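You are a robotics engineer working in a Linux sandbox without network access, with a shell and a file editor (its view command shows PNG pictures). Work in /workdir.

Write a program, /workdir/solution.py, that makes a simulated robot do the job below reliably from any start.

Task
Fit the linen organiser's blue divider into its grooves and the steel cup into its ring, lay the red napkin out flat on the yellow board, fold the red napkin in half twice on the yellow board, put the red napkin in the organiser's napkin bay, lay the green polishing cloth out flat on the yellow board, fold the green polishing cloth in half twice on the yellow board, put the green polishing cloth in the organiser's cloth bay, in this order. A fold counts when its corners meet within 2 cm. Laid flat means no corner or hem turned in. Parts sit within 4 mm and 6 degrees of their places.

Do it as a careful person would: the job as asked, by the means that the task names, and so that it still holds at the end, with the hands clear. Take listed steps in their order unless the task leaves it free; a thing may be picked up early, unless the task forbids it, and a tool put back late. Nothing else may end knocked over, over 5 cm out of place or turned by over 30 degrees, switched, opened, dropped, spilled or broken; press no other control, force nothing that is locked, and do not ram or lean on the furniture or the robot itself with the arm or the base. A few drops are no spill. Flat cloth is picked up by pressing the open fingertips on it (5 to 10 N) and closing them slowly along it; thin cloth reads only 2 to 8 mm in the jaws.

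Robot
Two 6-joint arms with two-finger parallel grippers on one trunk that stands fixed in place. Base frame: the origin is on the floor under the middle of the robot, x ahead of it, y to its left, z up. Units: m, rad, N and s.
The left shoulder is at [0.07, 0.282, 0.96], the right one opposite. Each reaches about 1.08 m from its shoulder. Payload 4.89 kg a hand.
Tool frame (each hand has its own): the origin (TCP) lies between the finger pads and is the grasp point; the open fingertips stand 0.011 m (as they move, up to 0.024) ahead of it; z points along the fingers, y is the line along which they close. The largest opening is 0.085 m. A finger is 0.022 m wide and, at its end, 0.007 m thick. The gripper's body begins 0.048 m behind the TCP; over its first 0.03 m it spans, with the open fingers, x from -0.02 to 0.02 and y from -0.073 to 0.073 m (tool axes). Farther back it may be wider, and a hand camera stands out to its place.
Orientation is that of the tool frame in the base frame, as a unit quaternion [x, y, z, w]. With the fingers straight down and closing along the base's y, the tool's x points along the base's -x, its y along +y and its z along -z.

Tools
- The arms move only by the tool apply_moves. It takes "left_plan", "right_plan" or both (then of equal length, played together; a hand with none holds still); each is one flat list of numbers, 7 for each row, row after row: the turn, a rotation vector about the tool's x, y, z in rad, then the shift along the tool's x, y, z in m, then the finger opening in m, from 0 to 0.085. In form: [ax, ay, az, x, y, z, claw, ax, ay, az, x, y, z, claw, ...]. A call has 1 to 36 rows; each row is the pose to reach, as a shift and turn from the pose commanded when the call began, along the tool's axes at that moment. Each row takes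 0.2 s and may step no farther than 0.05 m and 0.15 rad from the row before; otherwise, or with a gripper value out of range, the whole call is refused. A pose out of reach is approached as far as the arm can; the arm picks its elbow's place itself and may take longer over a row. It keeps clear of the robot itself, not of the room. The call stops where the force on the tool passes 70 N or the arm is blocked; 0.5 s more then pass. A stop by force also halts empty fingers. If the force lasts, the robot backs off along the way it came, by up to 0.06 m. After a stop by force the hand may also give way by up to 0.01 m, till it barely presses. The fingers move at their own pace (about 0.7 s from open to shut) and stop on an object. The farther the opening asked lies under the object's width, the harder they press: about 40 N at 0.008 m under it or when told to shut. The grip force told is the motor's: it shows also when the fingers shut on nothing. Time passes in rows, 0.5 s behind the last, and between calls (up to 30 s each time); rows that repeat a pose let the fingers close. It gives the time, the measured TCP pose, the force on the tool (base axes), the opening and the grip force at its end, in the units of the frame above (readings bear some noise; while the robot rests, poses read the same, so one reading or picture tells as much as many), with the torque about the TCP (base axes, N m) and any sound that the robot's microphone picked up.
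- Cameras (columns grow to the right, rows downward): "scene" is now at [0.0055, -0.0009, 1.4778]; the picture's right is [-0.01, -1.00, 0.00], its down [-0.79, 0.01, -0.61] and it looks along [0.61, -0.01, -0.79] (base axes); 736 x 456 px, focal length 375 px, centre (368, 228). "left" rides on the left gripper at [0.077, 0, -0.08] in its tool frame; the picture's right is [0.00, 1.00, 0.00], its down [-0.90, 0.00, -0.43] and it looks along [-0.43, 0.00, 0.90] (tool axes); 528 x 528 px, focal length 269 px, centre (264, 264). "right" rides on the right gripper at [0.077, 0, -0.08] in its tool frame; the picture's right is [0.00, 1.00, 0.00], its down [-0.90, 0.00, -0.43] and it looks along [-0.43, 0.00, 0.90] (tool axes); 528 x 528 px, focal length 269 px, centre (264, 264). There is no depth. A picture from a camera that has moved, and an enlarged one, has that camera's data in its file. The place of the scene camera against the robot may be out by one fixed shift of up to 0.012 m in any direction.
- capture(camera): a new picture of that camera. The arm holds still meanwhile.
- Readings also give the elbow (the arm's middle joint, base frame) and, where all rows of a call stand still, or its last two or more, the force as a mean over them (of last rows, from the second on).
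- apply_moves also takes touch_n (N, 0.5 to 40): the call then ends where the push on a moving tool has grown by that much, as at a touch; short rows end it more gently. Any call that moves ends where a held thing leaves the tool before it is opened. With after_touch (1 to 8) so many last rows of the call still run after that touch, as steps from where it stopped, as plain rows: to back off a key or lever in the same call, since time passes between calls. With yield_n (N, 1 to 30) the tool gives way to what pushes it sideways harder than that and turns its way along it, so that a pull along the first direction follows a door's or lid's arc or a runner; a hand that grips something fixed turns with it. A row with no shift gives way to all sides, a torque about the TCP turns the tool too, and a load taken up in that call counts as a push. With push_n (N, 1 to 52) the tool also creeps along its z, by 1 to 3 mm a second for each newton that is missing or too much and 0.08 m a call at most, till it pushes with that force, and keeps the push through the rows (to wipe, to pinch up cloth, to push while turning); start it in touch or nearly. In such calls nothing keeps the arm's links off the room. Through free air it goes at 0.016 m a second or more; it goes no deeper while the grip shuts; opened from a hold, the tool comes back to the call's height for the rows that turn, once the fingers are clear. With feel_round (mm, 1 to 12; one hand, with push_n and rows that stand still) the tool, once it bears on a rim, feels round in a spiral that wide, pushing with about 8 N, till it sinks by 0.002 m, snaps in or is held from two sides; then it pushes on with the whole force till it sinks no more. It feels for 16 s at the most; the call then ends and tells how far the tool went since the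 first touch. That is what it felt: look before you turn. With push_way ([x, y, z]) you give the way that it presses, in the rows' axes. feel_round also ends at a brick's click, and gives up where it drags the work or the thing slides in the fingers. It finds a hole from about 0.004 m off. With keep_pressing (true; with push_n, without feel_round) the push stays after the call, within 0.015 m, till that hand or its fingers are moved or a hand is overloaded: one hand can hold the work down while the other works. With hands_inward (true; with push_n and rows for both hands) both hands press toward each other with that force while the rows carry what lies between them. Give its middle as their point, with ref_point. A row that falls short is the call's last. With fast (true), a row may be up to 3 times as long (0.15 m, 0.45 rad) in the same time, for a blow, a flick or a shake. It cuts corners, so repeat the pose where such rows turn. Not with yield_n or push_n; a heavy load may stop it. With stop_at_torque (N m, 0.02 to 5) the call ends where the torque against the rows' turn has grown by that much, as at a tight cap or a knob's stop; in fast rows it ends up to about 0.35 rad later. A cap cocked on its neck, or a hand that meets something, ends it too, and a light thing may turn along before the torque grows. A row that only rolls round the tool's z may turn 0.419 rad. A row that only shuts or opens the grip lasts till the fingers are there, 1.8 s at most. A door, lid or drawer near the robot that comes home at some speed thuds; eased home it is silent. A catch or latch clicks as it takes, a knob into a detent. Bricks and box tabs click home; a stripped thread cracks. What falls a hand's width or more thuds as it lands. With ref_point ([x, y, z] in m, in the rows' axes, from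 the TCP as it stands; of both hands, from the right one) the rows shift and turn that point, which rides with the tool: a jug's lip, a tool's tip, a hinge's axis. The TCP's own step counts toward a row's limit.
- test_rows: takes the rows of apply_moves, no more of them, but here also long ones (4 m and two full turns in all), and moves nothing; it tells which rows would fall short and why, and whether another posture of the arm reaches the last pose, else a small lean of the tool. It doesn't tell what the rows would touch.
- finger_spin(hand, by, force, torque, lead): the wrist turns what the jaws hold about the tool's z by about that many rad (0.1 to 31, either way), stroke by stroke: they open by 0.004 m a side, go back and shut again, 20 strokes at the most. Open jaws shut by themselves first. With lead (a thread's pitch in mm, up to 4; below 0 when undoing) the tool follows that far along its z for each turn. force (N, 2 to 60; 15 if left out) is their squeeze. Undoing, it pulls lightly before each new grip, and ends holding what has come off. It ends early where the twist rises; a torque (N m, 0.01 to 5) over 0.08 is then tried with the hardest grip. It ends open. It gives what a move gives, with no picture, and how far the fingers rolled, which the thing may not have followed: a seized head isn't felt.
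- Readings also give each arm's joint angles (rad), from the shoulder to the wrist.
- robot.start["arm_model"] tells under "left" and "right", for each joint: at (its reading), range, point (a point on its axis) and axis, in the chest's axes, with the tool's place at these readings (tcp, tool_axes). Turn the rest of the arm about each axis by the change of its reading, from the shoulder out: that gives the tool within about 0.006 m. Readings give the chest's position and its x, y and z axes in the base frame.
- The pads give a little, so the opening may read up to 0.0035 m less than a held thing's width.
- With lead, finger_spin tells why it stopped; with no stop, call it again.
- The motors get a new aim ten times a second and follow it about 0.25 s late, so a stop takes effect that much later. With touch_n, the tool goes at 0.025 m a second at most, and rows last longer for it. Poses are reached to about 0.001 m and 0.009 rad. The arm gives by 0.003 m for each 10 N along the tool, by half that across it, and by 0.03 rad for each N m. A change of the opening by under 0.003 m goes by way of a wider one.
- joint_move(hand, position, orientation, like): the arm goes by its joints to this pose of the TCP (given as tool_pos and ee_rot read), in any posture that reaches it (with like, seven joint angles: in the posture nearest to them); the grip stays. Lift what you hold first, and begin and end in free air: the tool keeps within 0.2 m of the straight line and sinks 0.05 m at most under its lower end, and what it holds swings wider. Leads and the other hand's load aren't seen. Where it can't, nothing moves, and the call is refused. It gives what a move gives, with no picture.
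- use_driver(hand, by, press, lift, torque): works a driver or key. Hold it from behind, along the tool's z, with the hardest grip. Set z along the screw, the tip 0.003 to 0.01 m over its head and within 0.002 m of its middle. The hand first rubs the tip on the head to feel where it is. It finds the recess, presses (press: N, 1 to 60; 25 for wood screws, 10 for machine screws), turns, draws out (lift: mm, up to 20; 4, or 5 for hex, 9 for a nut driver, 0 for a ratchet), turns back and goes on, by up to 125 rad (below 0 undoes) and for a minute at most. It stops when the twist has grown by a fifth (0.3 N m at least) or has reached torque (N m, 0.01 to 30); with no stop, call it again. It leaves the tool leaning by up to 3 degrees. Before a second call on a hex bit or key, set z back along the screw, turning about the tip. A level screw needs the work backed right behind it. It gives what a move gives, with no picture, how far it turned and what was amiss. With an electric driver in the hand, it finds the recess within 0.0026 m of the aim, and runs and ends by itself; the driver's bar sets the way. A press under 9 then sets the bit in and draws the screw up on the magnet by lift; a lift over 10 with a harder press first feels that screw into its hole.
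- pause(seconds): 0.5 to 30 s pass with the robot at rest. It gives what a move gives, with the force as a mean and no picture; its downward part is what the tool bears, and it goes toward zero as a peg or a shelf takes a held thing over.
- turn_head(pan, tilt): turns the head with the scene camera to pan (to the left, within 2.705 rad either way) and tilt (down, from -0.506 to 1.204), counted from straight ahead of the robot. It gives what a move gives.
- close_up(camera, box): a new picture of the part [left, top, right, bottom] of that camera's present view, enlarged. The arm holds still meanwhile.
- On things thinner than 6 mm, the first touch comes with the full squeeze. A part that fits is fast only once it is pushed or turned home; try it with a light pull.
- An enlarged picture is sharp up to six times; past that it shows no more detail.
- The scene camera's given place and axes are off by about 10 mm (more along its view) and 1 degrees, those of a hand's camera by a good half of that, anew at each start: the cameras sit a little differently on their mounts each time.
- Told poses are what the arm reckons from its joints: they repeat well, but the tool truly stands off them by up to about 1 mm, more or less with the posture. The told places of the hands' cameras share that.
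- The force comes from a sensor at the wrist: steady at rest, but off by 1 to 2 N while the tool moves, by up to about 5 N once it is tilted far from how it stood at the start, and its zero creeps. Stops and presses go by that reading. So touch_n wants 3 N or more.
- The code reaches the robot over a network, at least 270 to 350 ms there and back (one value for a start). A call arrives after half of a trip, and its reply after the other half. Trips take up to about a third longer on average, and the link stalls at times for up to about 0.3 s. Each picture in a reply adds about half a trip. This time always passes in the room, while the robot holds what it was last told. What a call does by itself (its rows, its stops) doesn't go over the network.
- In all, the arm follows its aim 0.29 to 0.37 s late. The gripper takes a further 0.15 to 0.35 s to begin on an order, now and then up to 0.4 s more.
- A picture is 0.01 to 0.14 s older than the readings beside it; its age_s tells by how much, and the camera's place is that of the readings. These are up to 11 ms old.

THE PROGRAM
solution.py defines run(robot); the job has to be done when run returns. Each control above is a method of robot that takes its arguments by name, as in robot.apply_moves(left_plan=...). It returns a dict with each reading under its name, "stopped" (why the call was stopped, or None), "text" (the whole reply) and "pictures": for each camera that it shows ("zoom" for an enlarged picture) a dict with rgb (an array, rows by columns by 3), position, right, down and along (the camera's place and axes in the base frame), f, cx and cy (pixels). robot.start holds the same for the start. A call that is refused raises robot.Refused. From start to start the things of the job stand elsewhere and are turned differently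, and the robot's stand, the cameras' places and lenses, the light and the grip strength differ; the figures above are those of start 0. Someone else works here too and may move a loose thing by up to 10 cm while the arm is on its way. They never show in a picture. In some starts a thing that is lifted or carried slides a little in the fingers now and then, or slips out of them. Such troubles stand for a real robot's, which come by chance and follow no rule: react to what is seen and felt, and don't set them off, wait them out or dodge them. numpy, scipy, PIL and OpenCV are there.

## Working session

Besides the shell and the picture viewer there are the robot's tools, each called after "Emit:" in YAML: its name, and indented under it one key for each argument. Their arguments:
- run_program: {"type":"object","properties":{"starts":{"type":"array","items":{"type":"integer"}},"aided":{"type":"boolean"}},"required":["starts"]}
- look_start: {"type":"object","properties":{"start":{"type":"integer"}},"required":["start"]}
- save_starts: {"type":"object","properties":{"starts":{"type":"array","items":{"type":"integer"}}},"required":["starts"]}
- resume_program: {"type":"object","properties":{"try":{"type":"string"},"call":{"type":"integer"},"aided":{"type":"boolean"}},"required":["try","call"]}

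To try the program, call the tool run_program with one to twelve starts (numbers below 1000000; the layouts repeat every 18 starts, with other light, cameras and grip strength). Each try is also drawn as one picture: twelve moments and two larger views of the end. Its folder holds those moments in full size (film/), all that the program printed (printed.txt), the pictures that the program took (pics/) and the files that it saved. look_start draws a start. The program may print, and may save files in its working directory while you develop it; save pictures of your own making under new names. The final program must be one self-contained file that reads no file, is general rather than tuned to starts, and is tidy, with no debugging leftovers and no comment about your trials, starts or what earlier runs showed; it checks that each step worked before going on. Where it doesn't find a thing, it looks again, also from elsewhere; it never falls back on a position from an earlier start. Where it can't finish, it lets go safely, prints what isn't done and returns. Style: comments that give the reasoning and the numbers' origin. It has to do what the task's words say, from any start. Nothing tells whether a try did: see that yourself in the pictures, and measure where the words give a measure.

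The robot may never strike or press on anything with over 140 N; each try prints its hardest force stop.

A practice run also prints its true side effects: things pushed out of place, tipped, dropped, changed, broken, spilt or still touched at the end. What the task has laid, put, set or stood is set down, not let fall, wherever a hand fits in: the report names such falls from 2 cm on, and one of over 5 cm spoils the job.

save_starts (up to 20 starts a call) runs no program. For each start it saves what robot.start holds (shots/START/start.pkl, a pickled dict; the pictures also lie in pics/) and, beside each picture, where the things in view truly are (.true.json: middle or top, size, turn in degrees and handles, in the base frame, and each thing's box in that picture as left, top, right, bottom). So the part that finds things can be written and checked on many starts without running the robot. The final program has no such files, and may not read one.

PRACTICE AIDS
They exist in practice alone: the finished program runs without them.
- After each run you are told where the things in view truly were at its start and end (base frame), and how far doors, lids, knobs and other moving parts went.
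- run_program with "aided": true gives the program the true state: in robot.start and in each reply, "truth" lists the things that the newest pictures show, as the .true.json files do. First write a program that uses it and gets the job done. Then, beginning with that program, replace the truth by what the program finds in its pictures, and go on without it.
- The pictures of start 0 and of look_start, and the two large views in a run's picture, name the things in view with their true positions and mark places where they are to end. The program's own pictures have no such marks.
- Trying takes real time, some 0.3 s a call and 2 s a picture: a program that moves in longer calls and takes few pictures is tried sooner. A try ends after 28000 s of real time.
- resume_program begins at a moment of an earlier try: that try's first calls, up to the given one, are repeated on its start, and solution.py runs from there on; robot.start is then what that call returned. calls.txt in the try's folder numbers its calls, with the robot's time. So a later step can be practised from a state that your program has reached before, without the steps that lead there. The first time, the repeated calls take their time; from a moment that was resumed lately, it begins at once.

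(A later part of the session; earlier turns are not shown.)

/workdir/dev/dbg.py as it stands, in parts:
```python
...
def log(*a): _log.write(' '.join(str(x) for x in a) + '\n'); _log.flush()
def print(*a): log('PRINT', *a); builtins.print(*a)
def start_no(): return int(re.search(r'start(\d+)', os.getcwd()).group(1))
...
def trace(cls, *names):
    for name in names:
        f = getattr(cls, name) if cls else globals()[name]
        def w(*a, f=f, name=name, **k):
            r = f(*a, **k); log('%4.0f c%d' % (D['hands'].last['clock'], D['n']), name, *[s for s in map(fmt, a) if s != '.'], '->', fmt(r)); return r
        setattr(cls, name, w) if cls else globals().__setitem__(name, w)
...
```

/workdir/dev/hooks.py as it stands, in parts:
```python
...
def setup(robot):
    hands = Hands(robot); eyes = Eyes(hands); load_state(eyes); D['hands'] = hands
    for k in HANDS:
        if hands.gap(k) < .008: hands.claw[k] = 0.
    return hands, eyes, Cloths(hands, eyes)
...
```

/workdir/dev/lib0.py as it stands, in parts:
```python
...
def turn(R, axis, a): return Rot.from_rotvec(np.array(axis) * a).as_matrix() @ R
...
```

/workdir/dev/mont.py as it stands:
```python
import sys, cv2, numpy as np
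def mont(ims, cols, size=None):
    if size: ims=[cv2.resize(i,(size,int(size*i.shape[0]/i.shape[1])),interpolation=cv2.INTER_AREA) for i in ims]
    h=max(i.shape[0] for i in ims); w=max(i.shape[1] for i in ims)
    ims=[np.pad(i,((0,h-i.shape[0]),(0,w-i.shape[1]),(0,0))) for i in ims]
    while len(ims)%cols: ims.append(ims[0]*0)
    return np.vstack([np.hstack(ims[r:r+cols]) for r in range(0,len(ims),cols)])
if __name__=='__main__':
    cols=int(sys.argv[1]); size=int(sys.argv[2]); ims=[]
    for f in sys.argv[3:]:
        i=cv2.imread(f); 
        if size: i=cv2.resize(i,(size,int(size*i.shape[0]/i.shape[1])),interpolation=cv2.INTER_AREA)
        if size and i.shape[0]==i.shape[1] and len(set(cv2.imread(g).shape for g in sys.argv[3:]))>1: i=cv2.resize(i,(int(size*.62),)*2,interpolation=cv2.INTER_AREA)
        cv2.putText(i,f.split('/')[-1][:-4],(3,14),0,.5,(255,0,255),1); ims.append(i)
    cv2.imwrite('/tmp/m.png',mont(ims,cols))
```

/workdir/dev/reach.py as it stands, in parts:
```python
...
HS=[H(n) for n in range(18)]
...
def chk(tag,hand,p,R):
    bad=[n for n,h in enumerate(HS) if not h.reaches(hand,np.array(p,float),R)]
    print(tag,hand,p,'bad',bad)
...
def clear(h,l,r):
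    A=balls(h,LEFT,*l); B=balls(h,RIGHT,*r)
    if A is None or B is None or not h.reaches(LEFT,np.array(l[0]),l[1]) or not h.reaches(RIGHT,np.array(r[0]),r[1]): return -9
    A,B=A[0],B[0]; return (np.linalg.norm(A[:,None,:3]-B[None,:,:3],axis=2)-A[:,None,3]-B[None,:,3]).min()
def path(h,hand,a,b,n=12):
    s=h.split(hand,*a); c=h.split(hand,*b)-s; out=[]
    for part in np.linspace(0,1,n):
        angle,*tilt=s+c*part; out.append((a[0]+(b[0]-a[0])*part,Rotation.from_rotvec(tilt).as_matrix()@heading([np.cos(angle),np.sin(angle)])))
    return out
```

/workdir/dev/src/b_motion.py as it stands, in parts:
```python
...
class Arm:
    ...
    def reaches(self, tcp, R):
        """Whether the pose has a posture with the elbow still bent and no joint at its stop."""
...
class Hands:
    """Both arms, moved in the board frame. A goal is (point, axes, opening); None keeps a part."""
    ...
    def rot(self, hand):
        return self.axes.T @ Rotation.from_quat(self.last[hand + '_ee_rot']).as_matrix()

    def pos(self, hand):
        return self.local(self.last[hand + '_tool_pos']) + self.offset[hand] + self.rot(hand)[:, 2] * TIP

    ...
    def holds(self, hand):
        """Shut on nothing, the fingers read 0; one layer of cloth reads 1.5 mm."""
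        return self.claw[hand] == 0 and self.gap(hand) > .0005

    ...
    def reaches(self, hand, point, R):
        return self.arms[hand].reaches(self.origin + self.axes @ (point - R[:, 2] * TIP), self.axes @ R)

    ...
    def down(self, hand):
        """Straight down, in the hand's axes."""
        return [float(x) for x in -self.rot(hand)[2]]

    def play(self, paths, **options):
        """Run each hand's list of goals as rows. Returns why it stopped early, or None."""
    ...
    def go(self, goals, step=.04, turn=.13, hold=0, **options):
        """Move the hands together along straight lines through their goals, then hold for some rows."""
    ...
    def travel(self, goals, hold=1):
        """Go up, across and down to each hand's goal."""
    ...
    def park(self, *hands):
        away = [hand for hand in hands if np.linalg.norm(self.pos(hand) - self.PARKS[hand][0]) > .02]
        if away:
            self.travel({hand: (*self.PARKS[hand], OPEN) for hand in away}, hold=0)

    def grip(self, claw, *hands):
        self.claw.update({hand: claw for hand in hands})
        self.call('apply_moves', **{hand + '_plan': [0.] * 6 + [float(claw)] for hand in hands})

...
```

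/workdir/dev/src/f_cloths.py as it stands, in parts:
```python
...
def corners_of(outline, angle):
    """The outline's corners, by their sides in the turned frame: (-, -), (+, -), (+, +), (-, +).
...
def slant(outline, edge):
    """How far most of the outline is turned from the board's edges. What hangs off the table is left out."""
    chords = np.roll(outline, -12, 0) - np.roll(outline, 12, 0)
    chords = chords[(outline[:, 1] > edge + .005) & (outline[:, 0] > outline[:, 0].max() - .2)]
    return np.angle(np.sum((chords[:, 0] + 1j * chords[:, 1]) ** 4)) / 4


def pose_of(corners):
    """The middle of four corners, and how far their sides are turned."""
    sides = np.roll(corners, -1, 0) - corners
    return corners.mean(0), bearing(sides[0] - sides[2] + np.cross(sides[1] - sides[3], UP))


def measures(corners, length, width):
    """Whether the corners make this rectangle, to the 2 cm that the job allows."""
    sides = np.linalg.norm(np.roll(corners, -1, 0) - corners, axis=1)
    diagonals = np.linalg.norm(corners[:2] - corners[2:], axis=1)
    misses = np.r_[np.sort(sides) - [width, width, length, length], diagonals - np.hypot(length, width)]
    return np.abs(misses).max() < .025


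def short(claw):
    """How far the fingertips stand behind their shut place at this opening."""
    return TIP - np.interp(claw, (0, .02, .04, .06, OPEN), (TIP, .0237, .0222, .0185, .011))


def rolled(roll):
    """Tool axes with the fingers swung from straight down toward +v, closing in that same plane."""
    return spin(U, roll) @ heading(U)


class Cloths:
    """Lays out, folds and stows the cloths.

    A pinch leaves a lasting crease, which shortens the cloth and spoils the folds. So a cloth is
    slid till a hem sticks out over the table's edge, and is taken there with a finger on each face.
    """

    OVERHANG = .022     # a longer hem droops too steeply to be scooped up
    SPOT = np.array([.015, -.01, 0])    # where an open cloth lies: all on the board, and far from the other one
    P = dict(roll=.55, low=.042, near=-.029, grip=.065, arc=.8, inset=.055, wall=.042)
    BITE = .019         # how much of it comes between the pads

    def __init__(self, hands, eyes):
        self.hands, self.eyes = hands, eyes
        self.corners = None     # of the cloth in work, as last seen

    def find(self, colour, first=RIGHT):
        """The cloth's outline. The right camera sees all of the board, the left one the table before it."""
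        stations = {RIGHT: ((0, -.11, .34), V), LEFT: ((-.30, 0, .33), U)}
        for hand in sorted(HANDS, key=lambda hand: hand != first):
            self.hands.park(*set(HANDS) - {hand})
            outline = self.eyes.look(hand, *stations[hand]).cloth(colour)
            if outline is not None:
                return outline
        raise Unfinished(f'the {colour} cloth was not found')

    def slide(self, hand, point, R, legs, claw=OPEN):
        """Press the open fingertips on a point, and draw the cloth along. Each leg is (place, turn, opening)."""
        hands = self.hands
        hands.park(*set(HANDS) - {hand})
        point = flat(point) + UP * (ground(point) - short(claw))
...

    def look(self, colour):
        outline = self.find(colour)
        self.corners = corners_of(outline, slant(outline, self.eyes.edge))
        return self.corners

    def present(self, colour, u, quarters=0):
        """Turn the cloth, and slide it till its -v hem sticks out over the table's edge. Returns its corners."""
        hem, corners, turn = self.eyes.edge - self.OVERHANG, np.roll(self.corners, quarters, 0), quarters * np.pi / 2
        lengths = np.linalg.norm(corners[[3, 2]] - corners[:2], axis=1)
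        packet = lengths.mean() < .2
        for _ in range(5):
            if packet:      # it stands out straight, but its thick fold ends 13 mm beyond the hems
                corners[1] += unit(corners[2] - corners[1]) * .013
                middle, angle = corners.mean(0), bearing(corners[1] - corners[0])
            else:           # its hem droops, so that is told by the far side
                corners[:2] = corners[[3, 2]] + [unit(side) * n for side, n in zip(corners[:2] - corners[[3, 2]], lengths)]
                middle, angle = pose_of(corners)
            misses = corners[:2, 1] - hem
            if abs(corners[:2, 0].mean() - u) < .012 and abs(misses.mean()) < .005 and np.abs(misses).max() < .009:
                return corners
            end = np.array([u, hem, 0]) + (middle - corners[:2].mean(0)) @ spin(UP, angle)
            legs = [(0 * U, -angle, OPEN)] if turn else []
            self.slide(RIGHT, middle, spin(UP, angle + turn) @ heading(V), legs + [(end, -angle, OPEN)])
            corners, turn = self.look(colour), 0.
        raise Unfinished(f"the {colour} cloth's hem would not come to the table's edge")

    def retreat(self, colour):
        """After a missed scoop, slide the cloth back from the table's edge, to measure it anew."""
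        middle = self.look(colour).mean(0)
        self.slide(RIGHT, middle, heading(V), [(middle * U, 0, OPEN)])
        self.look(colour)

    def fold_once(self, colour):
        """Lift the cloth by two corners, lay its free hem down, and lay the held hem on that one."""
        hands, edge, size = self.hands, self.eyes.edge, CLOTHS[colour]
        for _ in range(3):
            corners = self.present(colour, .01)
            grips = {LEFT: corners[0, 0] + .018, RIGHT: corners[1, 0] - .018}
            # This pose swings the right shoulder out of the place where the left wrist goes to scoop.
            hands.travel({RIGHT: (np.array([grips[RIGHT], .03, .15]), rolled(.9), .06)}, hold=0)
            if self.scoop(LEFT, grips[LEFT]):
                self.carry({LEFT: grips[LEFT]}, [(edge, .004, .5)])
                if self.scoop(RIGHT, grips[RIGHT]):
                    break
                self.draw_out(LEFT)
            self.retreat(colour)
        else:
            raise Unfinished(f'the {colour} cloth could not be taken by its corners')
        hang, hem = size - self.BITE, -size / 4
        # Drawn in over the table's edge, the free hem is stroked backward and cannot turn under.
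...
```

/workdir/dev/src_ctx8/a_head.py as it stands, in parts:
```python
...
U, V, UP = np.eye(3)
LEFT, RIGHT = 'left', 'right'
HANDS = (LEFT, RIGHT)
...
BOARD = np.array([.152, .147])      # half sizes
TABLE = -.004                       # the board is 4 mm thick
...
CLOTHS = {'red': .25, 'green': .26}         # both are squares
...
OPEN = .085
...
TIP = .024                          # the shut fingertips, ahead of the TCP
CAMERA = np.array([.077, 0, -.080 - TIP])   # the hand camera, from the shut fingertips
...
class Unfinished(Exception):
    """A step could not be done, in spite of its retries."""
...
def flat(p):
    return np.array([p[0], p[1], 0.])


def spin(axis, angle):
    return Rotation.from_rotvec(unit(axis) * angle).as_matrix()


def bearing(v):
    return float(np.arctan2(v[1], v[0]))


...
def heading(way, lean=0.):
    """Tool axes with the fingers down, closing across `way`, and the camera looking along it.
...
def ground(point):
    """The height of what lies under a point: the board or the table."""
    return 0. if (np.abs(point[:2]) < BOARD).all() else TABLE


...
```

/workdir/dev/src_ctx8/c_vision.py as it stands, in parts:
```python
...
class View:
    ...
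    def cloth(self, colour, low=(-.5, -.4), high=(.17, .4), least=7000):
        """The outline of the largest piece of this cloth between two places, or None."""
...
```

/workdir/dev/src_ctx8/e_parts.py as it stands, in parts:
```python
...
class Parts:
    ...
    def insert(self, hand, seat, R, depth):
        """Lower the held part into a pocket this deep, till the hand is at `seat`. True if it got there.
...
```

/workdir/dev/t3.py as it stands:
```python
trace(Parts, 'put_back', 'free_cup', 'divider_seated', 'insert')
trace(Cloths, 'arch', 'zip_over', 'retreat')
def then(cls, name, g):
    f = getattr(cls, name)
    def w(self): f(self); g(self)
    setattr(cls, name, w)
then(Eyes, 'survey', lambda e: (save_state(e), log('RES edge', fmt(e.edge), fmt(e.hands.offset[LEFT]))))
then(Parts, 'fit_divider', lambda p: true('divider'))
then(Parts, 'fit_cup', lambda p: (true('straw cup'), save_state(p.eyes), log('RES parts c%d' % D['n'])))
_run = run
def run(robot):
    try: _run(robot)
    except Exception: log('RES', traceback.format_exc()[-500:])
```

```bash
cd /workdir && cp -r dev/src dev/src_ctx9 && cat dev/pv.py && cat > /tmp/r1.py <<'E'
import sys; sys.path.insert(0,'/workdir/dev')
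from reach import *
def RR(roll,lean): return spin(U,roll)@heading(U,lean)
e=-.177
def both(tag,l,r):
    c=[clear(h,l,r) for h in HS]
    print(tag,' '.join('%4d'%(1000*x) if x>-9 else '   X' for x in c))
for ll,lr in ((.4,-.6),(.35,-.5),(.5,-.65)):
  print('lean',ll,lr)
  for rl in (1.,.5):
    both('scoopR leftroll %.1f'%rl,(np.array([-.375,e,.004]),RR(rl,ll)),(np.array([-.175,e-.03,-.01]),RR(1.,lr)))
  for (du,v,z,ro) in ((0,e,.03,.6),(0,-.15,.15,.4),(0,-.17,.26,.3),(.3,-.17,.27,.3),(.3,.1,.27,.3),(.3,.05,.18,.4),(.3,-.05,.07,.7),(.3,-.12,.019,.9),(.3,-.16,.06,.9)):
    both('%4.1f %5.2f %5.3f %.1f     '%(du,v,z,ro),(np.array([-.375+du,v,z]),RR(ro,ll)),(np.array([-.175+du,v,z]),RR(ro,lr)))
for hand in HANDS:
  for lean in (0,.3):
    for pl in ((-.28,-.40,.28),(-.28,-.36,.28),(-.22,-.36,.28)):
        R=heading(V,lean); chk('look %.1f %s'%(lean,pl),hand,np.round(np.array(pl)-R@CAMERA,3),R)
E
python3 /tmp/r1.py
```

```text
# usage: pv.py cols size run:call ...   (views saved by dbg)
import sys,pickle,glob,cv2,numpy as np
sys.path.insert(0,'/workdir/dev')
from mont import mont
exec(''.join(open(f).read() for f in sorted(glob.glob('/workdir/dev/src/[a-x]_*.py'))))
np.set_printoptions(precision=1,suppress=True,linewidth=200)
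def load(spec):
    r,s,c=spec.split(':'); d,T,o,Q=pickle.load(open(f'/workdir/runs/{int(r):03d}_start{s}/v{int(c):03d}.pkl','rb')); v=View.__new__(View); v.__dict__.update(d); v.T=T; v.loc=lambda p:(np.array(p)-o)@Q; v.spec=spec; v.Q=Q; return v
def show(ims,names,cols,size):
    out=[]
    for i,n in zip(ims,names):
        i=cv2.resize(np.ascontiguousarray(i[...,::-1]),(size,size*i.shape[0]//i.shape[1]),interpolation=cv2.INTER_AREA); cv2.putText(i,n,(3,14),0,.5,(255,0,255),1); out.append(i)
    cv2.imwrite('/tmp/m.png',mont(out,cols))
if __name__=='__main__':
    show([load(s).rgb for s in sys.argv[3:]],sys.argv[3:],int(sys.argv[1]),int(sys.argv[2]))
lean 0.4 -0.6
scoopR leftroll 1.0  152  203  186  203  161   84  203   84  192  203  181  122  203  203  152  203  159  203
scoopR leftroll 0.5  210  210  210  210  210  122    X  122  210  210  210  155  210  210  210  210  187    X
 0.0 -0.18 0.030 0.6       201  201  201  201  195   94    X   94  201  201  201  127  201  201  201  201  161    X
 0.0 -0.15 0.150 0.4       201  201  201  201  201  176    X  176  201  201  201  201  201  201  201  201  201    X
 0.0 -0.17 0.260 0.3       201  201  201  201  201  189  201  189  201  201  201  201  201  201  201  201  201  201
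 0.3 -0.17 0.270 0.3       138  183  160  183  135   69  201   69  161  183  201   89  183  201  138  183  105  201
 0.3  0.10 0.270 0.3         X    X    X  201  201  201  201  201    X    X    X  201  201    X    X  201  201  201
 0.3  0.05 0.180 0.4       201  201  201  201  201  170  201  170  201  201  201  194  201  201  201  201  201  201
 0.3 -0.05 0.070 0.7       199  201  201  201  177  130  201  130  201  201  201  133  201  201  199  201  138  201
 0.3 -0.12 0.019 0.9       151  191  153  149   99   82  201   82  186  191  201   63  149  199  151  149   43  201
 0.3 -0.16 0.060 0.9       106  150  107  102   51   37  163   37  146  150  197   20  102  157  106  102   -4  162
lean 0.35 -0.5
scoopR leftroll 1.0  140  191  172  191  147   72  191   72  182  191  191  110  191  191  140  191    X  191
scoopR leftroll 0.5  199  199  199  199  199  112    X  112  199  199  199  145  199  199  199  199    X    X
 0.0 -0.18 0.030 0.6       190  190  190  190  185   84    X   84  190  190  190  115  190  190  190  190  149    X
 0.0 -0.15 0.150 0.4       190  190  190  190  190  170  190  170  190  190  190  190  190  190  190  190  190  190
 0.0 -0.17 0.260 0.3       190  190  190  190  190  190  190  190  190  190  190  190  190  190  190  190  190  190
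 0.3 -0.17 0.270 0.3       144  188  165  187  140   79  190   79  167  188  190   97  187  190  144  187  111  190
 0.3  0.10 0.270 0.3         X    X  190  190  190  190  190  190    X    X    X  190  190    X    X  190  190  190
 0.3  0.05 0.180 0.4       190  190  190  190  190  176  190  176  190  190  190  190  190  190  190  190  190  190
 0.3 -0.05 0.070 0.7       190  190  190  190  175  133  190  133  190  190  190  134  190  190  190  190  136  190
 0.3 -0.12 0.019 0.9       149  186  148  147   99   85  190   85  183  186  190   66  147  190  149  147   43  190
 0.3 -0.16 0.060 0.9       106  146  104  100   52   37  159   37  145  146  190   22  100  151  106   99   -3  159
lean 0.5 -0.65
scoopR leftroll 1.0  179  215  213  215  190  111  181  111  215  215  153  149  215  214  179  215  185  182
scoopR leftroll 0.5  221  221  221  221  221  142    X  142  221  221    X  175  221  221  221  221  207    X
 0.0 -0.18 0.030 0.6       213  213  213  213  213  115    X  115  213  213    X  148  213  213  213  213  182    X
 0.0 -0.15 0.150 0.4       213  213  213  213  213  193    X  193  213  213    X  213  213  213  213  213  213    X
 0.0 -0.17 0.260 0.3       213  213  213  213  213  200  213  200  213  213  213  213  213  213  213  213  213  213
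 0.3 -0.17 0.270 0.3       148  194  171  195  146   79  213   79  171  194  213   96  195  213  148  195  111  213
 0.3  0.10 0.270 0.3         X    X    X  213  213  209    X  209    X    X    X  213  213    X    X  213  213    X
 0.3  0.05 0.180 0.4       213  213  213  213  213  181  213  181  213  213  213  207  213  213  213  213  213  213
 0.3 -0.05 0.070 0.7       211  213  213  213  190  135  213  135  213  213  213  142  213  213  211  213  150  213
 0.3 -0.12 0.019 0.9       160  205  159  159  103   82  213   82  197  205  213   60  159  213  160  159   48  213
 0.3 -0.16 0.060 0.9       115  162  111  111   54   34  175   34  156  162  213   12  111  166  115  110   -1  174
look 0.0 (-0.28, -0.4, 0.28) left [-0.3 -0.3  0.2] bad []
look 0.0 (-0.28, -0.36, 0.28) left [-0.3 -0.3  0.2] bad []
look 0.0 (-0.22, -0.36, 0.28) left [-0.2 -0.3  0.2] bad []
look 0.3 (-0.28, -0.4, 0.28) left [-0.3 -0.3  0.2] bad []
look 0.3 (-0.28, -0.36, 0.28) left [-0.3 -0.3  0.2] bad []
look 0.3 (-0.22, -0.36, 0.28) left [-0.2 -0.3  0.2] bad []
look 0.0 (-0.28, -0.4, 0.28) right [-0.3 -0.3  0.2] bad []
look 0.0 (-0.28, -0.36, 0.28) right [-0.3 -0.3  0.2] bad []
look 0.0 (-0.22, -0.36, 0.28) right [-0.2 -0.3  0.2] bad []
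look 0.3 (-0.28, -0.4, 0.28) right [-0.3 -0.3  0.2] bad []
look 0.3 (-0.28, -0.36, 0.28) right [-0.3 -0.3  0.2] bad []
look 0.3 (-0.22, -0.36, 0.28) right [-0.2 -0.3  0.2] bad []
```

```bash
cd /workdir && cat > /tmp/r2.py <<'E'
import sys; sys.path.insert(0,'/workdir/dev')
from reach import *
def RR(roll,lean): return spin(U,roll)@heading(U,lean)
e=-.177
def bad(hand,p,R): return ','.join(str(n) for n,h in enumerate(HS) if not h.reaches(hand,np.array(p,float),R)) or '-'
print('left')
for ll in (.2,.3,.35,.4):
    print('lean',ll)
    for (u,v,z) in ((-.385,e-.06,.1),(-.385,e-.04,-.01),(-.385,e,.004),(-.385,-.15,.15),(-.385,-.17,.26),(-.075,.1,.27),(-.075,.08,.24),(-.075,-.12,.019),(-.075,-.16,.06)):
        print('  ',u,round(v,3),z,' | '.join('%.1f: %s'%(ro,bad(LEFT,(u,v,z),RR(ro,ll))) for ro in (.3,.5,.7,1.)))
print('right')
for ll in (-.5,-.6,-.65):
    print('lean',ll)
    for (u,v,z) in ((-.175,e-.06,.1),(-.175,e-.04,-.01),(-.175,e,.004),(-.175,-.15,.15),(-.175,-.17,.26),(.125,.1,.27),(.125,.08,.24),(.125,-.12,.019),(.125,-.16,.06)):
        print('  ',u,round(v,3),z,' | '.join('%.1f: %s'%(ro,bad(RIGHT,(u,v,z),RR(ro,ll))) for ro in (.3,.5,.7,.9,1.)))
E
python3 /tmp/r2.py
```

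```text
left
lean 0.2
   -0.385 -0.237 0.1 0.3: - | 0.5: - | 0.7: - | 1.0: -
   -0.385 -0.217 -0.01 0.3: 6,17 | 0.5: - | 0.7: - | 1.0: -
   -0.385 -0.177 0.004 0.3: 6,17 | 0.5: - | 0.7: - | 1.0: -
   -0.385 -0.15 0.15 0.3: - | 0.5: - | 0.7: - | 1.0: -
   -0.385 -0.17 0.26 0.3: - | 0.5: - | 0.7: - | 1.0: -
   -0.075 0.1 0.27 0.3: - | 0.5: - | 0.7: - | 1.0: -
   -0.075 0.08 0.24 0.3: - | 0.5: - | 0.7: - | 1.0: -
   -0.075 -0.12 0.019 0.3: - | 0.5: - | 0.7: - | 1.0: -
   -0.075 -0.16 0.06 0.3: - | 0.5: - | 0.7: - | 1.0: -
lean 0.3
   -0.385 -0.237 0.1 0.3: - | 0.5: - | 0.7: - | 1.0: -
   -0.385 -0.217 -0.01 0.3: 6,17 | 0.5: - | 0.7: - | 1.0: -
   -0.385 -0.177 0.004 0.3: 6,10,17 | 0.5: 6,17 | 0.7: - | 1.0: -
   -0.385 -0.15 0.15 0.3: - | 0.5: - | 0.7: - | 1.0: -
   -0.385 -0.17 0.26 0.3: - | 0.5: - | 0.7: - | 1.0: -
   -0.075 0.1 0.27 0.3: - | 0.5: - | 0.7: - | 1.0: -
   -0.075 0.08 0.24 0.3: - | 0.5: - | 0.7: - | 1.0: -
   -0.075 -0.12 0.019 0.3: - | 0.5: - | 0.7: - | 1.0: -
   -0.075 -0.16 0.06 0.3: - | 0.5: - | 0.7: - | 1.0: -
lean 0.35
   -0.385 -0.237 0.1 0.3: - | 0.5: - | 0.7: - | 1.0: -
   -0.385 -0.217 -0.01 0.3: 6,10,17 | 0.5: 6,17 | 0.7: - | 1.0: -
   -0.385 -0.177 0.004 0.3: 6,10,13,17 | 0.5: 6,17 | 0.7: - | 1.0: -
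   -0.385 -0.15 0.15 0.3: - | 0.5: - | 0.7: - | 1.0: -
   -0.385 -0.17 0.26 0.3: - | 0.5: - | 0.7: - | 1.0: -
   -0.075 0.1 0.27 0.3: - | 0.5: - | 0.7: - | 1.0: -
   -0.075 0.08 0.24 0.3: - | 0.5: - | 0.7: - | 1.0: -
   -0.075 -0.12 0.019 0.3: - | 0.5: - | 0.7: - | 1.0: -
   -0.075 -0.16 0.06 0.3: - | 0.5: - | 0.7: - | 1.0: -
lean 0.4
   -0.385 -0.237 0.1 0.3: 6,17 | 0.5: - | 0.7: - | 1.0: -
   -0.385 -0.217 -0.01 0.3: 6,10,17 | 0.5: 6,17 | 0.7: - | 1.0: -
   -0.385 -0.177 0.004 0.3: 6,10,13,17 | 0.5: 6,10,17 | 0.7: 6,17 | 1.0: -
   -0.385 -0.15 0.15 0.3: 6,17 | 0.5: 6,17 | 0.7: 6,17 | 1.0: -
   -0.385 -0.17 0.26 0.3: - | 0.5: - | 0.7: - | 1.0: -
   -0.075 0.1 0.27 0.3: - | 0.5: - | 0.7: - | 1.0: -
   -0.075 0.08 0.24 0.3: - | 0.5: - | 0.7: - | 1.0: -
   -0.075 -0.12 0.019 0.3: - | 0.5: - | 0.7: - | 1.0: -
   -0.075 -0.16 0.06 0.3: - | 0.5: - | 0.7: - | 1.0: -
right
lean -0.5
   -0.175 -0.237 0.1 0.3: - | 0.5: - | 0.7: - | 0.9: 16 | 1.0: 4,16
   -0.175 -0.217 -0.01 0.3: - | 0.5: - | 0.7: - | 0.9: 16 | 1.0: 16
   -0.175 -0.177 0.004 0.3: - | 0.5: - | 0.7: - | 0.9: - | 1.0: -
   -0.175 -0.15 0.15 0.3: - | 0.5: - | 0.7: - | 0.9: - | 1.0: -
   -0.175 -0.17 0.26 0.3: - | 0.5: - | 0.7: - | 0.9: - | 1.0: -
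   0.125 0.1 0.27 0.3: 0,1,8,9,10,13,14 | 0.5: 8,10 | 0.7: - | 0.9: - | 1.0: -
   0.125 0.08 0.24 0.3: 1,8,9,10 | 0.5: - | 0.7: - | 0.9: - | 1.0: -
   0.125 -0.12 0.019 0.3: - | 0.5: - | 0.7: - | 0.9: - | 1.0: -
   0.125 -0.16 0.06 0.3: - | 0.5: - | 0.7: - | 0.9: - | 1.0: -
lean -0.6
   -0.175 -0.237 0.1 0.3: - | 0.5: - | 0.7: - | 0.9: - | 1.0: 16
   -0.175 -0.217 -0.01 0.3: - | 0.5: - | 0.7: - | 0.9: - | 1.0: -
   -0.175 -0.177 0.004 0.3: - | 0.5: - | 0.7: - | 0.9: - | 1.0: -
   -0.175 -0.15 0.15 0.3: - | 0.5: - | 0.7: - | 0.9: - | 1.0: -
   -0.175 -0.17 0.26 0.3: - | 0.5: - | 0.7: - | 0.9: - | 1.0: -
   0.125 0.1 0.27 0.3: 0,1,2,8,9,10,13,14 | 0.5: 8,10 | 0.7: - | 0.9: - | 1.0: -
   0.125 0.08 0.24 0.3: 0,1,8,9,10,14 | 0.5: 8 | 0.7: - | 0.9: - | 1.0: -
   0.125 -0.12 0.019 0.3: - | 0.5: - | 0.7: - | 0.9: - | 1.0: -
   0.125 -0.16 0.06 0.3: - | 0.5: - | 0.7: - | 0.9: - | 1.0: -
lean -0.65
   -0.175 -0.237 0.1 0.3: - | 0.5: - | 0.7: - | 0.9: - | 1.0: -
   -0.175 -0.217 -0.01 0.3: - | 0.5: - | 0.7: - | 0.9: - | 1.0: -
   -0.175 -0.177 0.004 0.3: - | 0.5: - | 0.7: - | 0.9: - | 1.0: -
   -0.175 -0.15 0.15 0.3: - | 0.5: - | 0.7: - | 0.9: - | 1.0: -
   -0.175 -0.17 0.26 0.3: - | 0.5: - | 0.7: - | 0.9: - | 1.0: -
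   0.125 0.1 0.27 0.3: 0,1,2,6,8,9,10,13,14,17 | 0.5: 1,8,9,10 | 0.7: - | 0.9: - | 1.0: -
   0.125 0.08 0.24 0.3: 0,1,8,9,10,14 | 0.5: 8 | 0.7: - | 0.9: - | 1.0: -
   0.125 -0.12 0.019 0.3: - | 0.5: - | 0.7: - | 0.9: - | 1.0: -
   0.125 -0.16 0.06 0.3: - | 0.5: - | 0.7: - | 0.9: - | 1.0: -
```

```bash
cd /workdir && cat > /tmp/r3.py <<'E'
import sys; sys.path.insert(0,'/workdir/dev')
from reach import *
def RR(roll,lean): return spin(U,roll)@heading(U,lean)
e=-.177
def both(tag,l,r):
    c=[clear(h,l,r) for h in HS]
    print('%-26s'%tag,' '.join('%4d'%(1000*x) if x>-9 else '   X' for x in c))
PK=Hands.PARKS[RIGHT]
for ll in (.2,.3,.35):
  for u in (-.385,-.36):
    both('L scoop %.2f %.3f'%(ll,u),(np.array([u,e-.045,-.01]),RR(1.,ll)),PK)
    both('   above',(np.array([u,e-.045,.1]),RR(1.,ll)),PK)
R=heading(V,.3)
for pl in ((-.28,-.40,.28),(-.28,-.37,.28),(-.30,-.37,.28)):
    both('look %s'%(pl,),(np.array(pl)-R@CAMERA,R),PK)
for p in ((-.28,-.09,0),(-.28,.13,0),(-.22,.13,0),(-.28,-.09,.1)):
    both('slide V %s'%(p,),(np.array(p),heading(V)),PK)
for lr in (-.2,-.35,-.5,-.65):
    print(lr)
    both(' R scoop',(np.array([-.375,e,.004]),RR(.7,.3)),(np.array([-.175,e-.045,-.01]),RR(1.,lr)))
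    both(' R scoop above',(np.array([-.375,e,.004]),RR(.7,.3)),(np.array([-.175,e-.045,.1]),RR(1.,lr)))
    for (du,v,z,ro) in ((0,-.19,.26,.7),(.3,-.12,.27,.7),(.3,.09,.26,.7),(.3,-.106,.019,.8),(.3,-.146,.06,.8)):
        both(' %4.1f %5.2f %5.3f %.1f'%(du,v,z,ro),(np.array([-.375+du,v,z]),RR(ro,.3)),(np.array([-.175+du,v,z]),RR(ro,lr)))
E
python3 /tmp/r3.py
```

```text
L scoop 0.20 -0.385          84  151  117  153   97   22  221   22  123  151  224   58  153  184   84  153   96  221
   above                     72  142  107  145   86   -2  214   -2  113  142  217   39  144  176   72  144   80  214
L scoop 0.20 -0.360          70  137  100  134   76    3  203    3  112  137  210   37  134  168   69  134   74  203
   above                     57  128   89  125   63  -24  196  -24  102  128  203   16  125  159   56  125   56  196
L scoop 0.30 -0.385         108  174  143  179  124   47  246   47  143  174  231   85  179  208  108  179  124  246
   above                     95  164  132  170  112   21  239   21  132  164  238   63  170  199   95  170  103  238
L scoop 0.30 -0.360          91  158  124  160  103   27  228   27  130  158  231   63  159  191   91  160  101  227
   above                     78  148  113  150   90   -1  220   -1  119  148  223   39  150  182   78  150   80  220
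L scoop 0.35 -0.385         121  186  156  193  138   60  259   60  154  186  215   99  193  221  121  193  137  259
   above                    107  176  145  183  125   33  251   33  143  176  249   74  183  212  107  183  114  251
L scoop 0.35 -0.360         104  170  137  173  117   39  241   39  141  170  218   77  173  203  104  173  115  240
   above                     89  159  125  163  103   10  232   10  129  159  234   51  162  194   89  162   91  232
look (-0.28, -0.4, 0.28)    103  158  121  143   79   15  207   15  140  158  213   21  143  180  103  143   34  207
look (-0.28, -0.37, 0.28)   133  188  150  173  109   42  218   42  170  188  215   50  173  209  133  172   64  218
look (-0.3, -0.37, 0.28)    133  191  153  177  111   36  237   36  171  191  235   47  177  214  133  177   64  237
slide V (-0.28, -0.09, 0)   332  332  332  332  332  268  332  268  332  332  332  276  332  332  332  332  279  332
slide V (-0.28, 0.13, 0)    408  404  405  403  409  379  410  379  404  404  408  384  404  405  408  403  396  410
slide V (-0.22, 0.13, 0)    409  404  406  404  409  371  407  371  406  404  406  377  404  404  409  404  389  407
slide V (-0.28, -0.09, 0.1)  313  328  320  328  311  276  332  276  321  328  332  276  328  332  313  328  280  332
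-0.2
 R scoop                    165  170  170  170  155    X  170    X  170  170  170    X  170  170  165  170    X  170
 R scoop above              165  179  179  179    X    X  179    X  179  179  179    X  179  179  165  179    X  179
  0.0 -0.19 0.260 0.7       160  160  160  160  160   88  160   88  160  160  160  123  160  160  160  160  160  160
  0.3 -0.12 0.270 0.7       160  160  160  160  136  101  160  101  160  160  160   99  160  160  160  160   99  160
  0.3  0.09 0.260 0.7       160  160  160  160  160  160  160  160  160  160  160  160  160  160  160  160  160  160
  0.3 -0.11 0.019 0.8       160  160  160  160  126  107  160  107  160  160  160   92  160  160  160  160   81  160
  0.3 -0.15 0.060 0.8       130  160  127  128   84   66  160   66  160  160  160   51  129  160  130  128   36  160
-0.35
 R scoop                    163  182  182  182  157   78  182   78  182  182  182    X  182  182  163  182    X  182
 R scoop above              163  190  190  190    X   78  190   78  190  190  190    X  190  190  163  190    X  190
  0.0 -0.19 0.260 0.7       173  173  173  173  173   75  173   75  173  173  173  107  173  173  173  173  147  173
  0.3 -0.12 0.270 0.7       148  173  158  169  124   82  173   82  166  173  173   84  169  173  148  169   85  173
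  0.3  0.09 0.260 0.7       173  173  173  173  173  169  173  169  173  173  173  173  173  173  173  173  173  173
  0.3 -0.11 0.019 0.8       165  173  165  169  126  105  173  105  173  173  173   92  169  173  165  169   78  173
  0.3 -0.15 0.060 0.8       128  165  126  128   83   65  173   65  164  165  173   49  128  169  128  128   35  173
-0.5
 R scoop                    163  193  193  193  159   76  193   76  193  193  193  113  193  193  163  193    X  193
 R scoop above              163  200  193  200  159   76  200   76  200  200  200  113  200  200  163  200    X  200
  0.0 -0.19 0.260 0.7       185  185  185  185  182   65  185   65  185  185  185   96  185  185  185  185  133  185
  0.3 -0.12 0.270 0.7       131  167  145  158  110   62  185   62  148  168  185   66  158  185  131  158   71  185
  0.3  0.09 0.260 0.7       185  185  185  185  185  150  185  150  185  185  185  170  185  185  185  185  185  185
  0.3 -0.11 0.019 0.8       162  185  164  169  124  100  185  100  185  185  185   89  169  185  162  169   78  185
  0.3 -0.15 0.060 0.8       124  162  124  127   81   61  178   61  160  162  185   45  127  168  124  127   34  178
-0.65
 R scoop                    163  204  193  204  159   72  204   72  204  204  204  110  204  204  163  204  146  204
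 R scoop above              163  209  193  209  159   72  209   72  209  209  209  110  209  209  163  209  146  209
  0.0 -0.19 0.260 0.7       183  197  197  197  174   62  197   62  197  197  197   91  197  197  183  197  125  197
  0.3 -0.12 0.270 0.7       110  150  131  147   96   41  196   41  128  150  191   49  147  173  110  147   58  196
  0.3  0.09 0.260 0.7       188  197  197  197  190  130  197  130  197  197  197  152  197  197  188  197  173  197
  0.3 -0.11 0.019 0.8       156  194  160  167  121   92  197   92  186  194  197   84  167  197  156  167   78  197
  0.3 -0.15 0.060 0.8       118  157  120  125   77   52  177   52  152  157  197   40  125  165  118  125   31  177
```

```bash
cd /workdir && python3 - <<'E'
import re
p='dev/src/f_cloths.py'; s=open(p).read()
a=s.index('def short(claw):'); b=s.index('    def look(self, colour):')
new='''def short(claw):
    """How far the fingertips stand behind their shut place at this opening."""
    return TIP - np.interp(claw, (0, .02, .04, .06, OPEN), (TIP, .0237, .0222, .0185, .011))


def rolled(roll, lean=0.):
    """Tool axes with the fingers swung from straight down toward +v, closing in that same plane."""
    return spin(U, roll) @ heading(U, lean)


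class Cloths:
    """Lays out, folds and stows the cloths.

    A pinch leaves a lasting crease, which shortens the cloth and spoils the folds. So a cloth is
    slid till a hem sticks out over the table's edge, and is taken there with a finger on each face.
    """

    OVERHANG = .022     # a longer hem droops too steeply to be scooped up
    SPOT = np.array([.015, -.005, 0])   # where an open cloth lies: all on the board, and far from the other one
    P = dict(roll=.55, low=.042, near=-.029, grip=.065, arc=.8, inset=.055, wall=.042)
    BITE = .019         # how much of it comes between the pads

    def __init__(self, hands, eyes):
        self.hands, self.eyes = hands, eyes
        self.corners = None     # of the cloth in work, as last seen
        self.leans = {}         # each hand's lean along the hem that it holds

    def find(self, colour, first=RIGHT):
        """The cloth's outline. The right camera sees all of the board, the left one the table before it."""
        stations = {RIGHT: ((0, -.11, .34), V), LEFT: ((-.30, 0, .33), U)}
        for hand in sorted(HANDS, key=lambda hand: hand != first):
            self.hands.park(*set(HANDS) - {hand})
            outline = self.eyes.look(hand, *stations[hand]).cloth(colour)
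            if outline is not None:
                return outline
        raise Unfinished(f'the {colour} cloth was not found')

    def look(self, colour, first=RIGHT):
        outline = self.find(colour, first)
        self.corners = corners_of(outline, slant(outline, self.eyes.edge))
        return self.corners

    def slide(self, hand, point, R, legs):
        """Press the open fingertips on a point, and draw the cloth along. Each leg is a place and a turn."""
        hands = self.hands
        hands.park(*set(HANDS) - {hand})
        point = flat(point) + UP * (ground(point) - short(OPEN))
        hands.travel({hand: (point + UP * .08, R, OPEN)}, hold=0)
        hands.go({hand: [(point + UP * height, R, OPEN) for height in (.04, .025, .015, .009, .005)]}, hold=1)
        stops = [flat(hands.pos(hand))] * 4
        for place, angle in legs:
            change = np.r_[place[:2], angle] - stops[-1]
            rows = int(max(np.linalg.norm(change[:2]) / .012, abs(change[2]) / .06)) + 2
            stops += list(stops[-1] + np.outer(np.arange(1, rows + 1) / rows, change))
        stops += stops[-1:]
        for first in range(0, len(stops), 36):
            height = hands.pos(hand)[2]
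            hands.play({hand: [(np.array([u, v, height]), spin(UP, angle) @ R, OPEN)
                               for u, v, angle in stops[first:first + 36]]}, push_n=8)
        hands.go({hand: (hands.pos(hand) + UP * .05, None, None)}, step=.025)

    def scoop(self, hand, u, lean=0.):
        """Take the hem that sticks out over the table's edge. True if the fingers hold it.

        Shut on straight, the drooping hem would buckle. So the lower finger first rises along the
        table's face till it carries the hem, and then stays where it is while the upper one comes down.
        """
        hands, R, claw = self.hands, rolled(1., lean), .06
        self.leans[hand] = lean
        corner = rolled(1.)[:, 2] * .011 * abs(np.sin(lean))    # a leaning finger leads with a corner

        def lower_tip(v, z, claw):
            tip = np.array([u, self.eyes.edge + v, TABLE + z]) - corner
            return tip + R[:, 2] * short(claw) + R[:, 1] * claw / 2, R, claw
        hands.travel({hand: lower_tip(-.028, -.028, claw)}, hold=0)
        hands.go({hand: lower_tip(-.004, -.028, claw)}, step=.01, hold=1)
        hands.go({hand: [lower_tip(-.004, 0, claw)] + [lower_tip(-.003, .001, left) for left in np.linspace(.05, 0, 6)]},
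                 step=.008, hold=1)
        hands.grip(0, hand)
        if hands.holds(hand):
            return True
        self.draw_out(hand)
        return False

    def draw_out(self, *holding):
        """Open a little, and draw the lower finger out from under the hem."""
        hands = self.hands
        hands.grip(.012, *holding)
        back = {hand: -V * np.sign(hands.rot(hand)[1, 2]) for hand in holding}
        hands.go({hand: [(hands.pos(hand) + back[hand] * x + UP * z, None, None) for x, z in ((.03, .003), (.04, .04))]
                  for hand in holding}, step=.008)

    def carry(self, grips, stops, step=.02, hold=0):
        """Move the hands, each at its own u, through stops of (v, z, roll)."""
        return self.hands.go({hand: [(np.array([u, v, z]), rolled(roll, self.leans[hand]), None) for v, z, roll in stops]
                              for hand, u in grips.items()}, step=step, hold=hold)

    # The board's edge is a wall to a hem that is pushed against it. So a cloth is taken up at the
    # table's edge beside the board, carried over hanging, and laid down.

    def make_room(self):
        """Draw the green cloth back if it reaches into the red one's place, as it may after freeing the cup."""
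        outline, corner = self.find('green', LEFT), self.SPOT + (V - U) * (CLOTHS['red'] / 2 + .008)
        over = outline[outline[:, 1] < corner[1], 0].max(initial=-1) - corner[0]
        if over > 0:
            middle = outline.mean(0)
            self.slide(LEFT, middle, heading(U), [(middle - U * (over + .005), 0)])

    def bring_to_edge(self, colour):
        """Slide the cloth till its -v hem sticks out over the table's edge beside the board.

        Returns the u of its +u side and of the two grips.
        """
        size, edge, corners = CLOTHS[colour], self.eyes.edge, self.look(colour, LEFT)
        # No part of that side is pushed toward the board.
        side = np.clip(corners[1:3, 0].min(), -BOARD[0] - .006, -.12)
        if corners[:2, 1].min() > edge + .02:
            angle = bearing(corners[2] - corners[1]) - np.pi / 2
            middle = corners[1] + spin(UP, angle) @ (V - U) * size / 2
            self.slide(LEFT, middle, spin(UP, angle) @ heading(V),
                       [((side - size / 2, v), -angle) for v in (middle[1], edge - self.OVERHANG + size / 2)])
        for _ in range(5):
            # Seen from 58 degrees up, the drooping hem seems as long as it is, or up to 7 mm longer.
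            outline = self.eyes.look(LEFT, (side - size / 2, edge - .165, .22), V, .3).cloth(colour)
            if outline is None:
                break
            side = outline[outline[:, 1] < edge + .02, 0].max(initial=side - .02)
            grips = {LEFT: max(side - size + .02, -.378), RIGHT: side - .025}
            across = [outline[np.abs(outline[:, 0] - u) < .02, 1] for u in (*grips.values(), side - size / 2)]
            if not all(map(len, across)):
                break
            hem = np.array([(u, np.median(vs[vs < vs.min() + .015]), 0) for u, vs in zip(grips.values(), across)])
            misses = hem[:, 1] - (edge - self.OVERHANG - .004)
            if np.abs(misses).max() < .007:
                return side, grips
            # The fingers press near where the red cloth goes under the green one, or it would buckle.
            point, angle = np.array([side - size / 2, min(across[2].max() - .05, -.05), 0]), bearing(hem[1] - hem[0])
            end = hem.mean(0) - V * misses.mean() + (point - hem.mean(0)) @ spin(UP, angle)
            self.slide(LEFT, point, spin(UP, angle) @ heading(V), [(end * V + point * U, -angle)])
        raise Unfinished(f"the {colour} cloth's hem would not come to the table's edge")

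    def fetch(self, colour):
        """Take the cloth by two corners where it lies beside the board. Returns the grips and its middle's u.

        There the right arm is near its own base, and reaches only if its hand leans. The left hand
        leans the other way, to keep its wrist from the right arm.
        """
        edge = self.eyes.edge
        for _ in range(3):
            side, grips = self.bring_to_edge(colour)
            lean = next((lean for lean in (-.2, -.35, -.5) if all(
                self.hands.reaches(RIGHT, np.array([grips[RIGHT] - .02, edge - .06, z]), rolled(1., lean))
                for z in (0, Hands.CLEAR))), -.65)
            if self.scoop(LEFT, grips[LEFT], .35):
                if self.scoop(RIGHT, grips[RIGHT], lean):
                    return grips, side - CLOTHS[colour] / 2
                self.draw_out(LEFT)
        raise Unfinished(f'the {colour} cloth could not be taken by its corners')

    def spread(self, colour, grips, middle):
        """Lift the held cloth till it hangs free, and lay it on the board, dragging it a little."""
        edge, hang, far = self.eyes.edge, CLOTHS[colour] - self.BITE, self.SPOT[1] + CLOTHS[colour] / 2
        self.carry(grips, [(edge, .03, .8), (edge, hang + .035, .7)])
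        grips = {hand: u + self.SPOT[0] - middle for hand, u in grips.items()}
        self.carry(grips, [(-.1, hang + .035, .7), (far, hang + .025, .7)], .025, 3)
        self.carry(grips, [(far - .04, hang - .02, .7), (far - hang + .02, .04, .8), (far - hang, .019, .85)], .013, 1)
        self.draw_out(*grips)

    def lay_out(self, colour):
        """Bring the open cloth to the middle of the board."""
        size = CLOTHS[colour]
        if colour == 'red':
            self.make_room()
        self.spread(colour, *self.fetch(colour))
        for _ in range(4):
            outline = self.find(colour)
            corners = self.corners = corners_of(outline, slant(outline, self.eyes.edge))
            middle, angle = pose_of(corners)
            if not (measures(corners, size, size) and cv2.contourArea(np.float32(outline[:, :2])) > .88 * size ** 2):
                break
            elif (np.abs(corners[:, :2]) > BOARD - .003).any():
                self.slide(RIGHT, middle, spin(UP, angle) @ heading(V), [(self.SPOT, -angle)])
            else:
                return
        raise Unfinished(f'the {colour} cloth would not lie flat on the board')

'''
s=s[:a]+new+s[s.index('    def present(self'):]
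s=s.replace("[(0 * U, -angle, OPEN)]","[(0 * U, -angle)]").replace("[(end, -angle, OPEN)]","[(end, -angle)]").replace("[(middle * U, 0, OPEN)]","[(middle * U, 0)]")
s=s.replace("            if self.scoop(LEFT, grips[LEFT]):\n                self.carry({LEFT: grips[LEFT]}, [(edge, .004, .5)])","            if self.scoop(LEFT, grips[LEFT]):\n                self.carry({LEFT: grips[LEFT]}, [(edge, .004, .5)])")
open(p,'w').write(s)
E
sed -i "s/trace(Cloths, 'arch', 'zip_over', 'retreat')/trace(Cloths, 'retreat', 'bring_to_edge')/" dev/t3.py
cat > dev/x20.py <<'E'
trace(Cloths, 'bring_to_edge', 'scoop')
def run(robot):
    hands, eyes, cl = setup(robot)
    VERB.append(1)
    try:
        hands.park(*HANDS)
        cl.lay_out('red')
        if start_no() % 18 not in (3, 8, 9, 11, 15, 16): cl.lay_out('green')
    except Exception: log('RES', traceback.format_exc()[-400:])
E
dev/mk.sh dbg.py hooks.py x20.py; ls dev/state | sort -n | tr '\n' ' '; cat dev/sum.py; cat dev/nv.py
```

```text
ok
100.pkl 101.pkl 102.pkl 103.pkl 104.pkl 108.pkl 111.pkl 113.pkl 116.pkl 117.pkl 119.pkl 124.pkl 126.pkl 127.pkl 128.pkl 129.pkl 131.pkl 133.pkl 134.pkl 135.pkl 137.pkl 138.pkl 141.pkl 142.pkl 144.pkl 147.pkl 149.pkl 152.pkl 154.pkl 157.pkl 163.pkl 164.pkl 167.pkl 168.pkl 169.pkl 170.pkl 171.pkl 173.pkl 176.pkl 177.pkl 178.pkl 179.pkl 180.pkl 182.pkl 184.pkl 185.pkl 187.pkl 188.pkl 190.pkl 192.pkl 193.pkl 194.pkl 195.pkl 196.pkl # usage: sum.py run : one line of results a start, then the oddities
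import sys,glob,re
for d in sorted(glob.glob(f'/workdir/runs/{int(sys.argv[1]):03d}_*')):
    s=int(d.split('start')[1]); out=[]; odd=[]
    for l in open(d+'/log.txt',errors='ignore'):
        w=l.split()
        if re.match(r'RES (red|gre) ',l):
            out.append((('| ' if w[2]=='flat' else '')+f'{w[2]}@{w[3][1:]} '+{'flat':w[4],'f1':' '.join(w[6:8])}.get(w[2],w[4])+f' t{w[-1]}'))
        elif l.startswith('RES parts'): out.append('parts@'+w[2][1:])
        elif 'arch' in w[2:3]: out.append('A')
        elif re.search('TEXT|PRINT|put_back|retreat|-> False|Error|Unfinished|stopped',l): odd.append(re.sub(' hand out of reach, approached as far as the arm can','',l.strip())[:110])
    print(s,f'L{s%18}',' '.join(out))
    for l in odd[:3]+odd[3:][-1:]: print('      ',l)
# usage: nv.py cols size run:start:call...  shows the first saved view at or after each call
import sys; sys.path.insert(0,'/workdir/dev')
from pv import *
def near(s):
    r,n,c=s.split(':'); k=[int(f[-7:-4]) for f in sorted(glob.glob(f'/workdir/runs/{int(r):03d}_start{n}/v*.pkl'))]; return f'{r}:{n}:{next((x for x in k if x>=int(c)),k[-1])}'
if __name__=='__main__':
    S=[near(s) for s in sys.argv[3:]]; show([load(s).rgb for s in S],S,int(sys.argv[1]),int(sys.argv[2]))
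```

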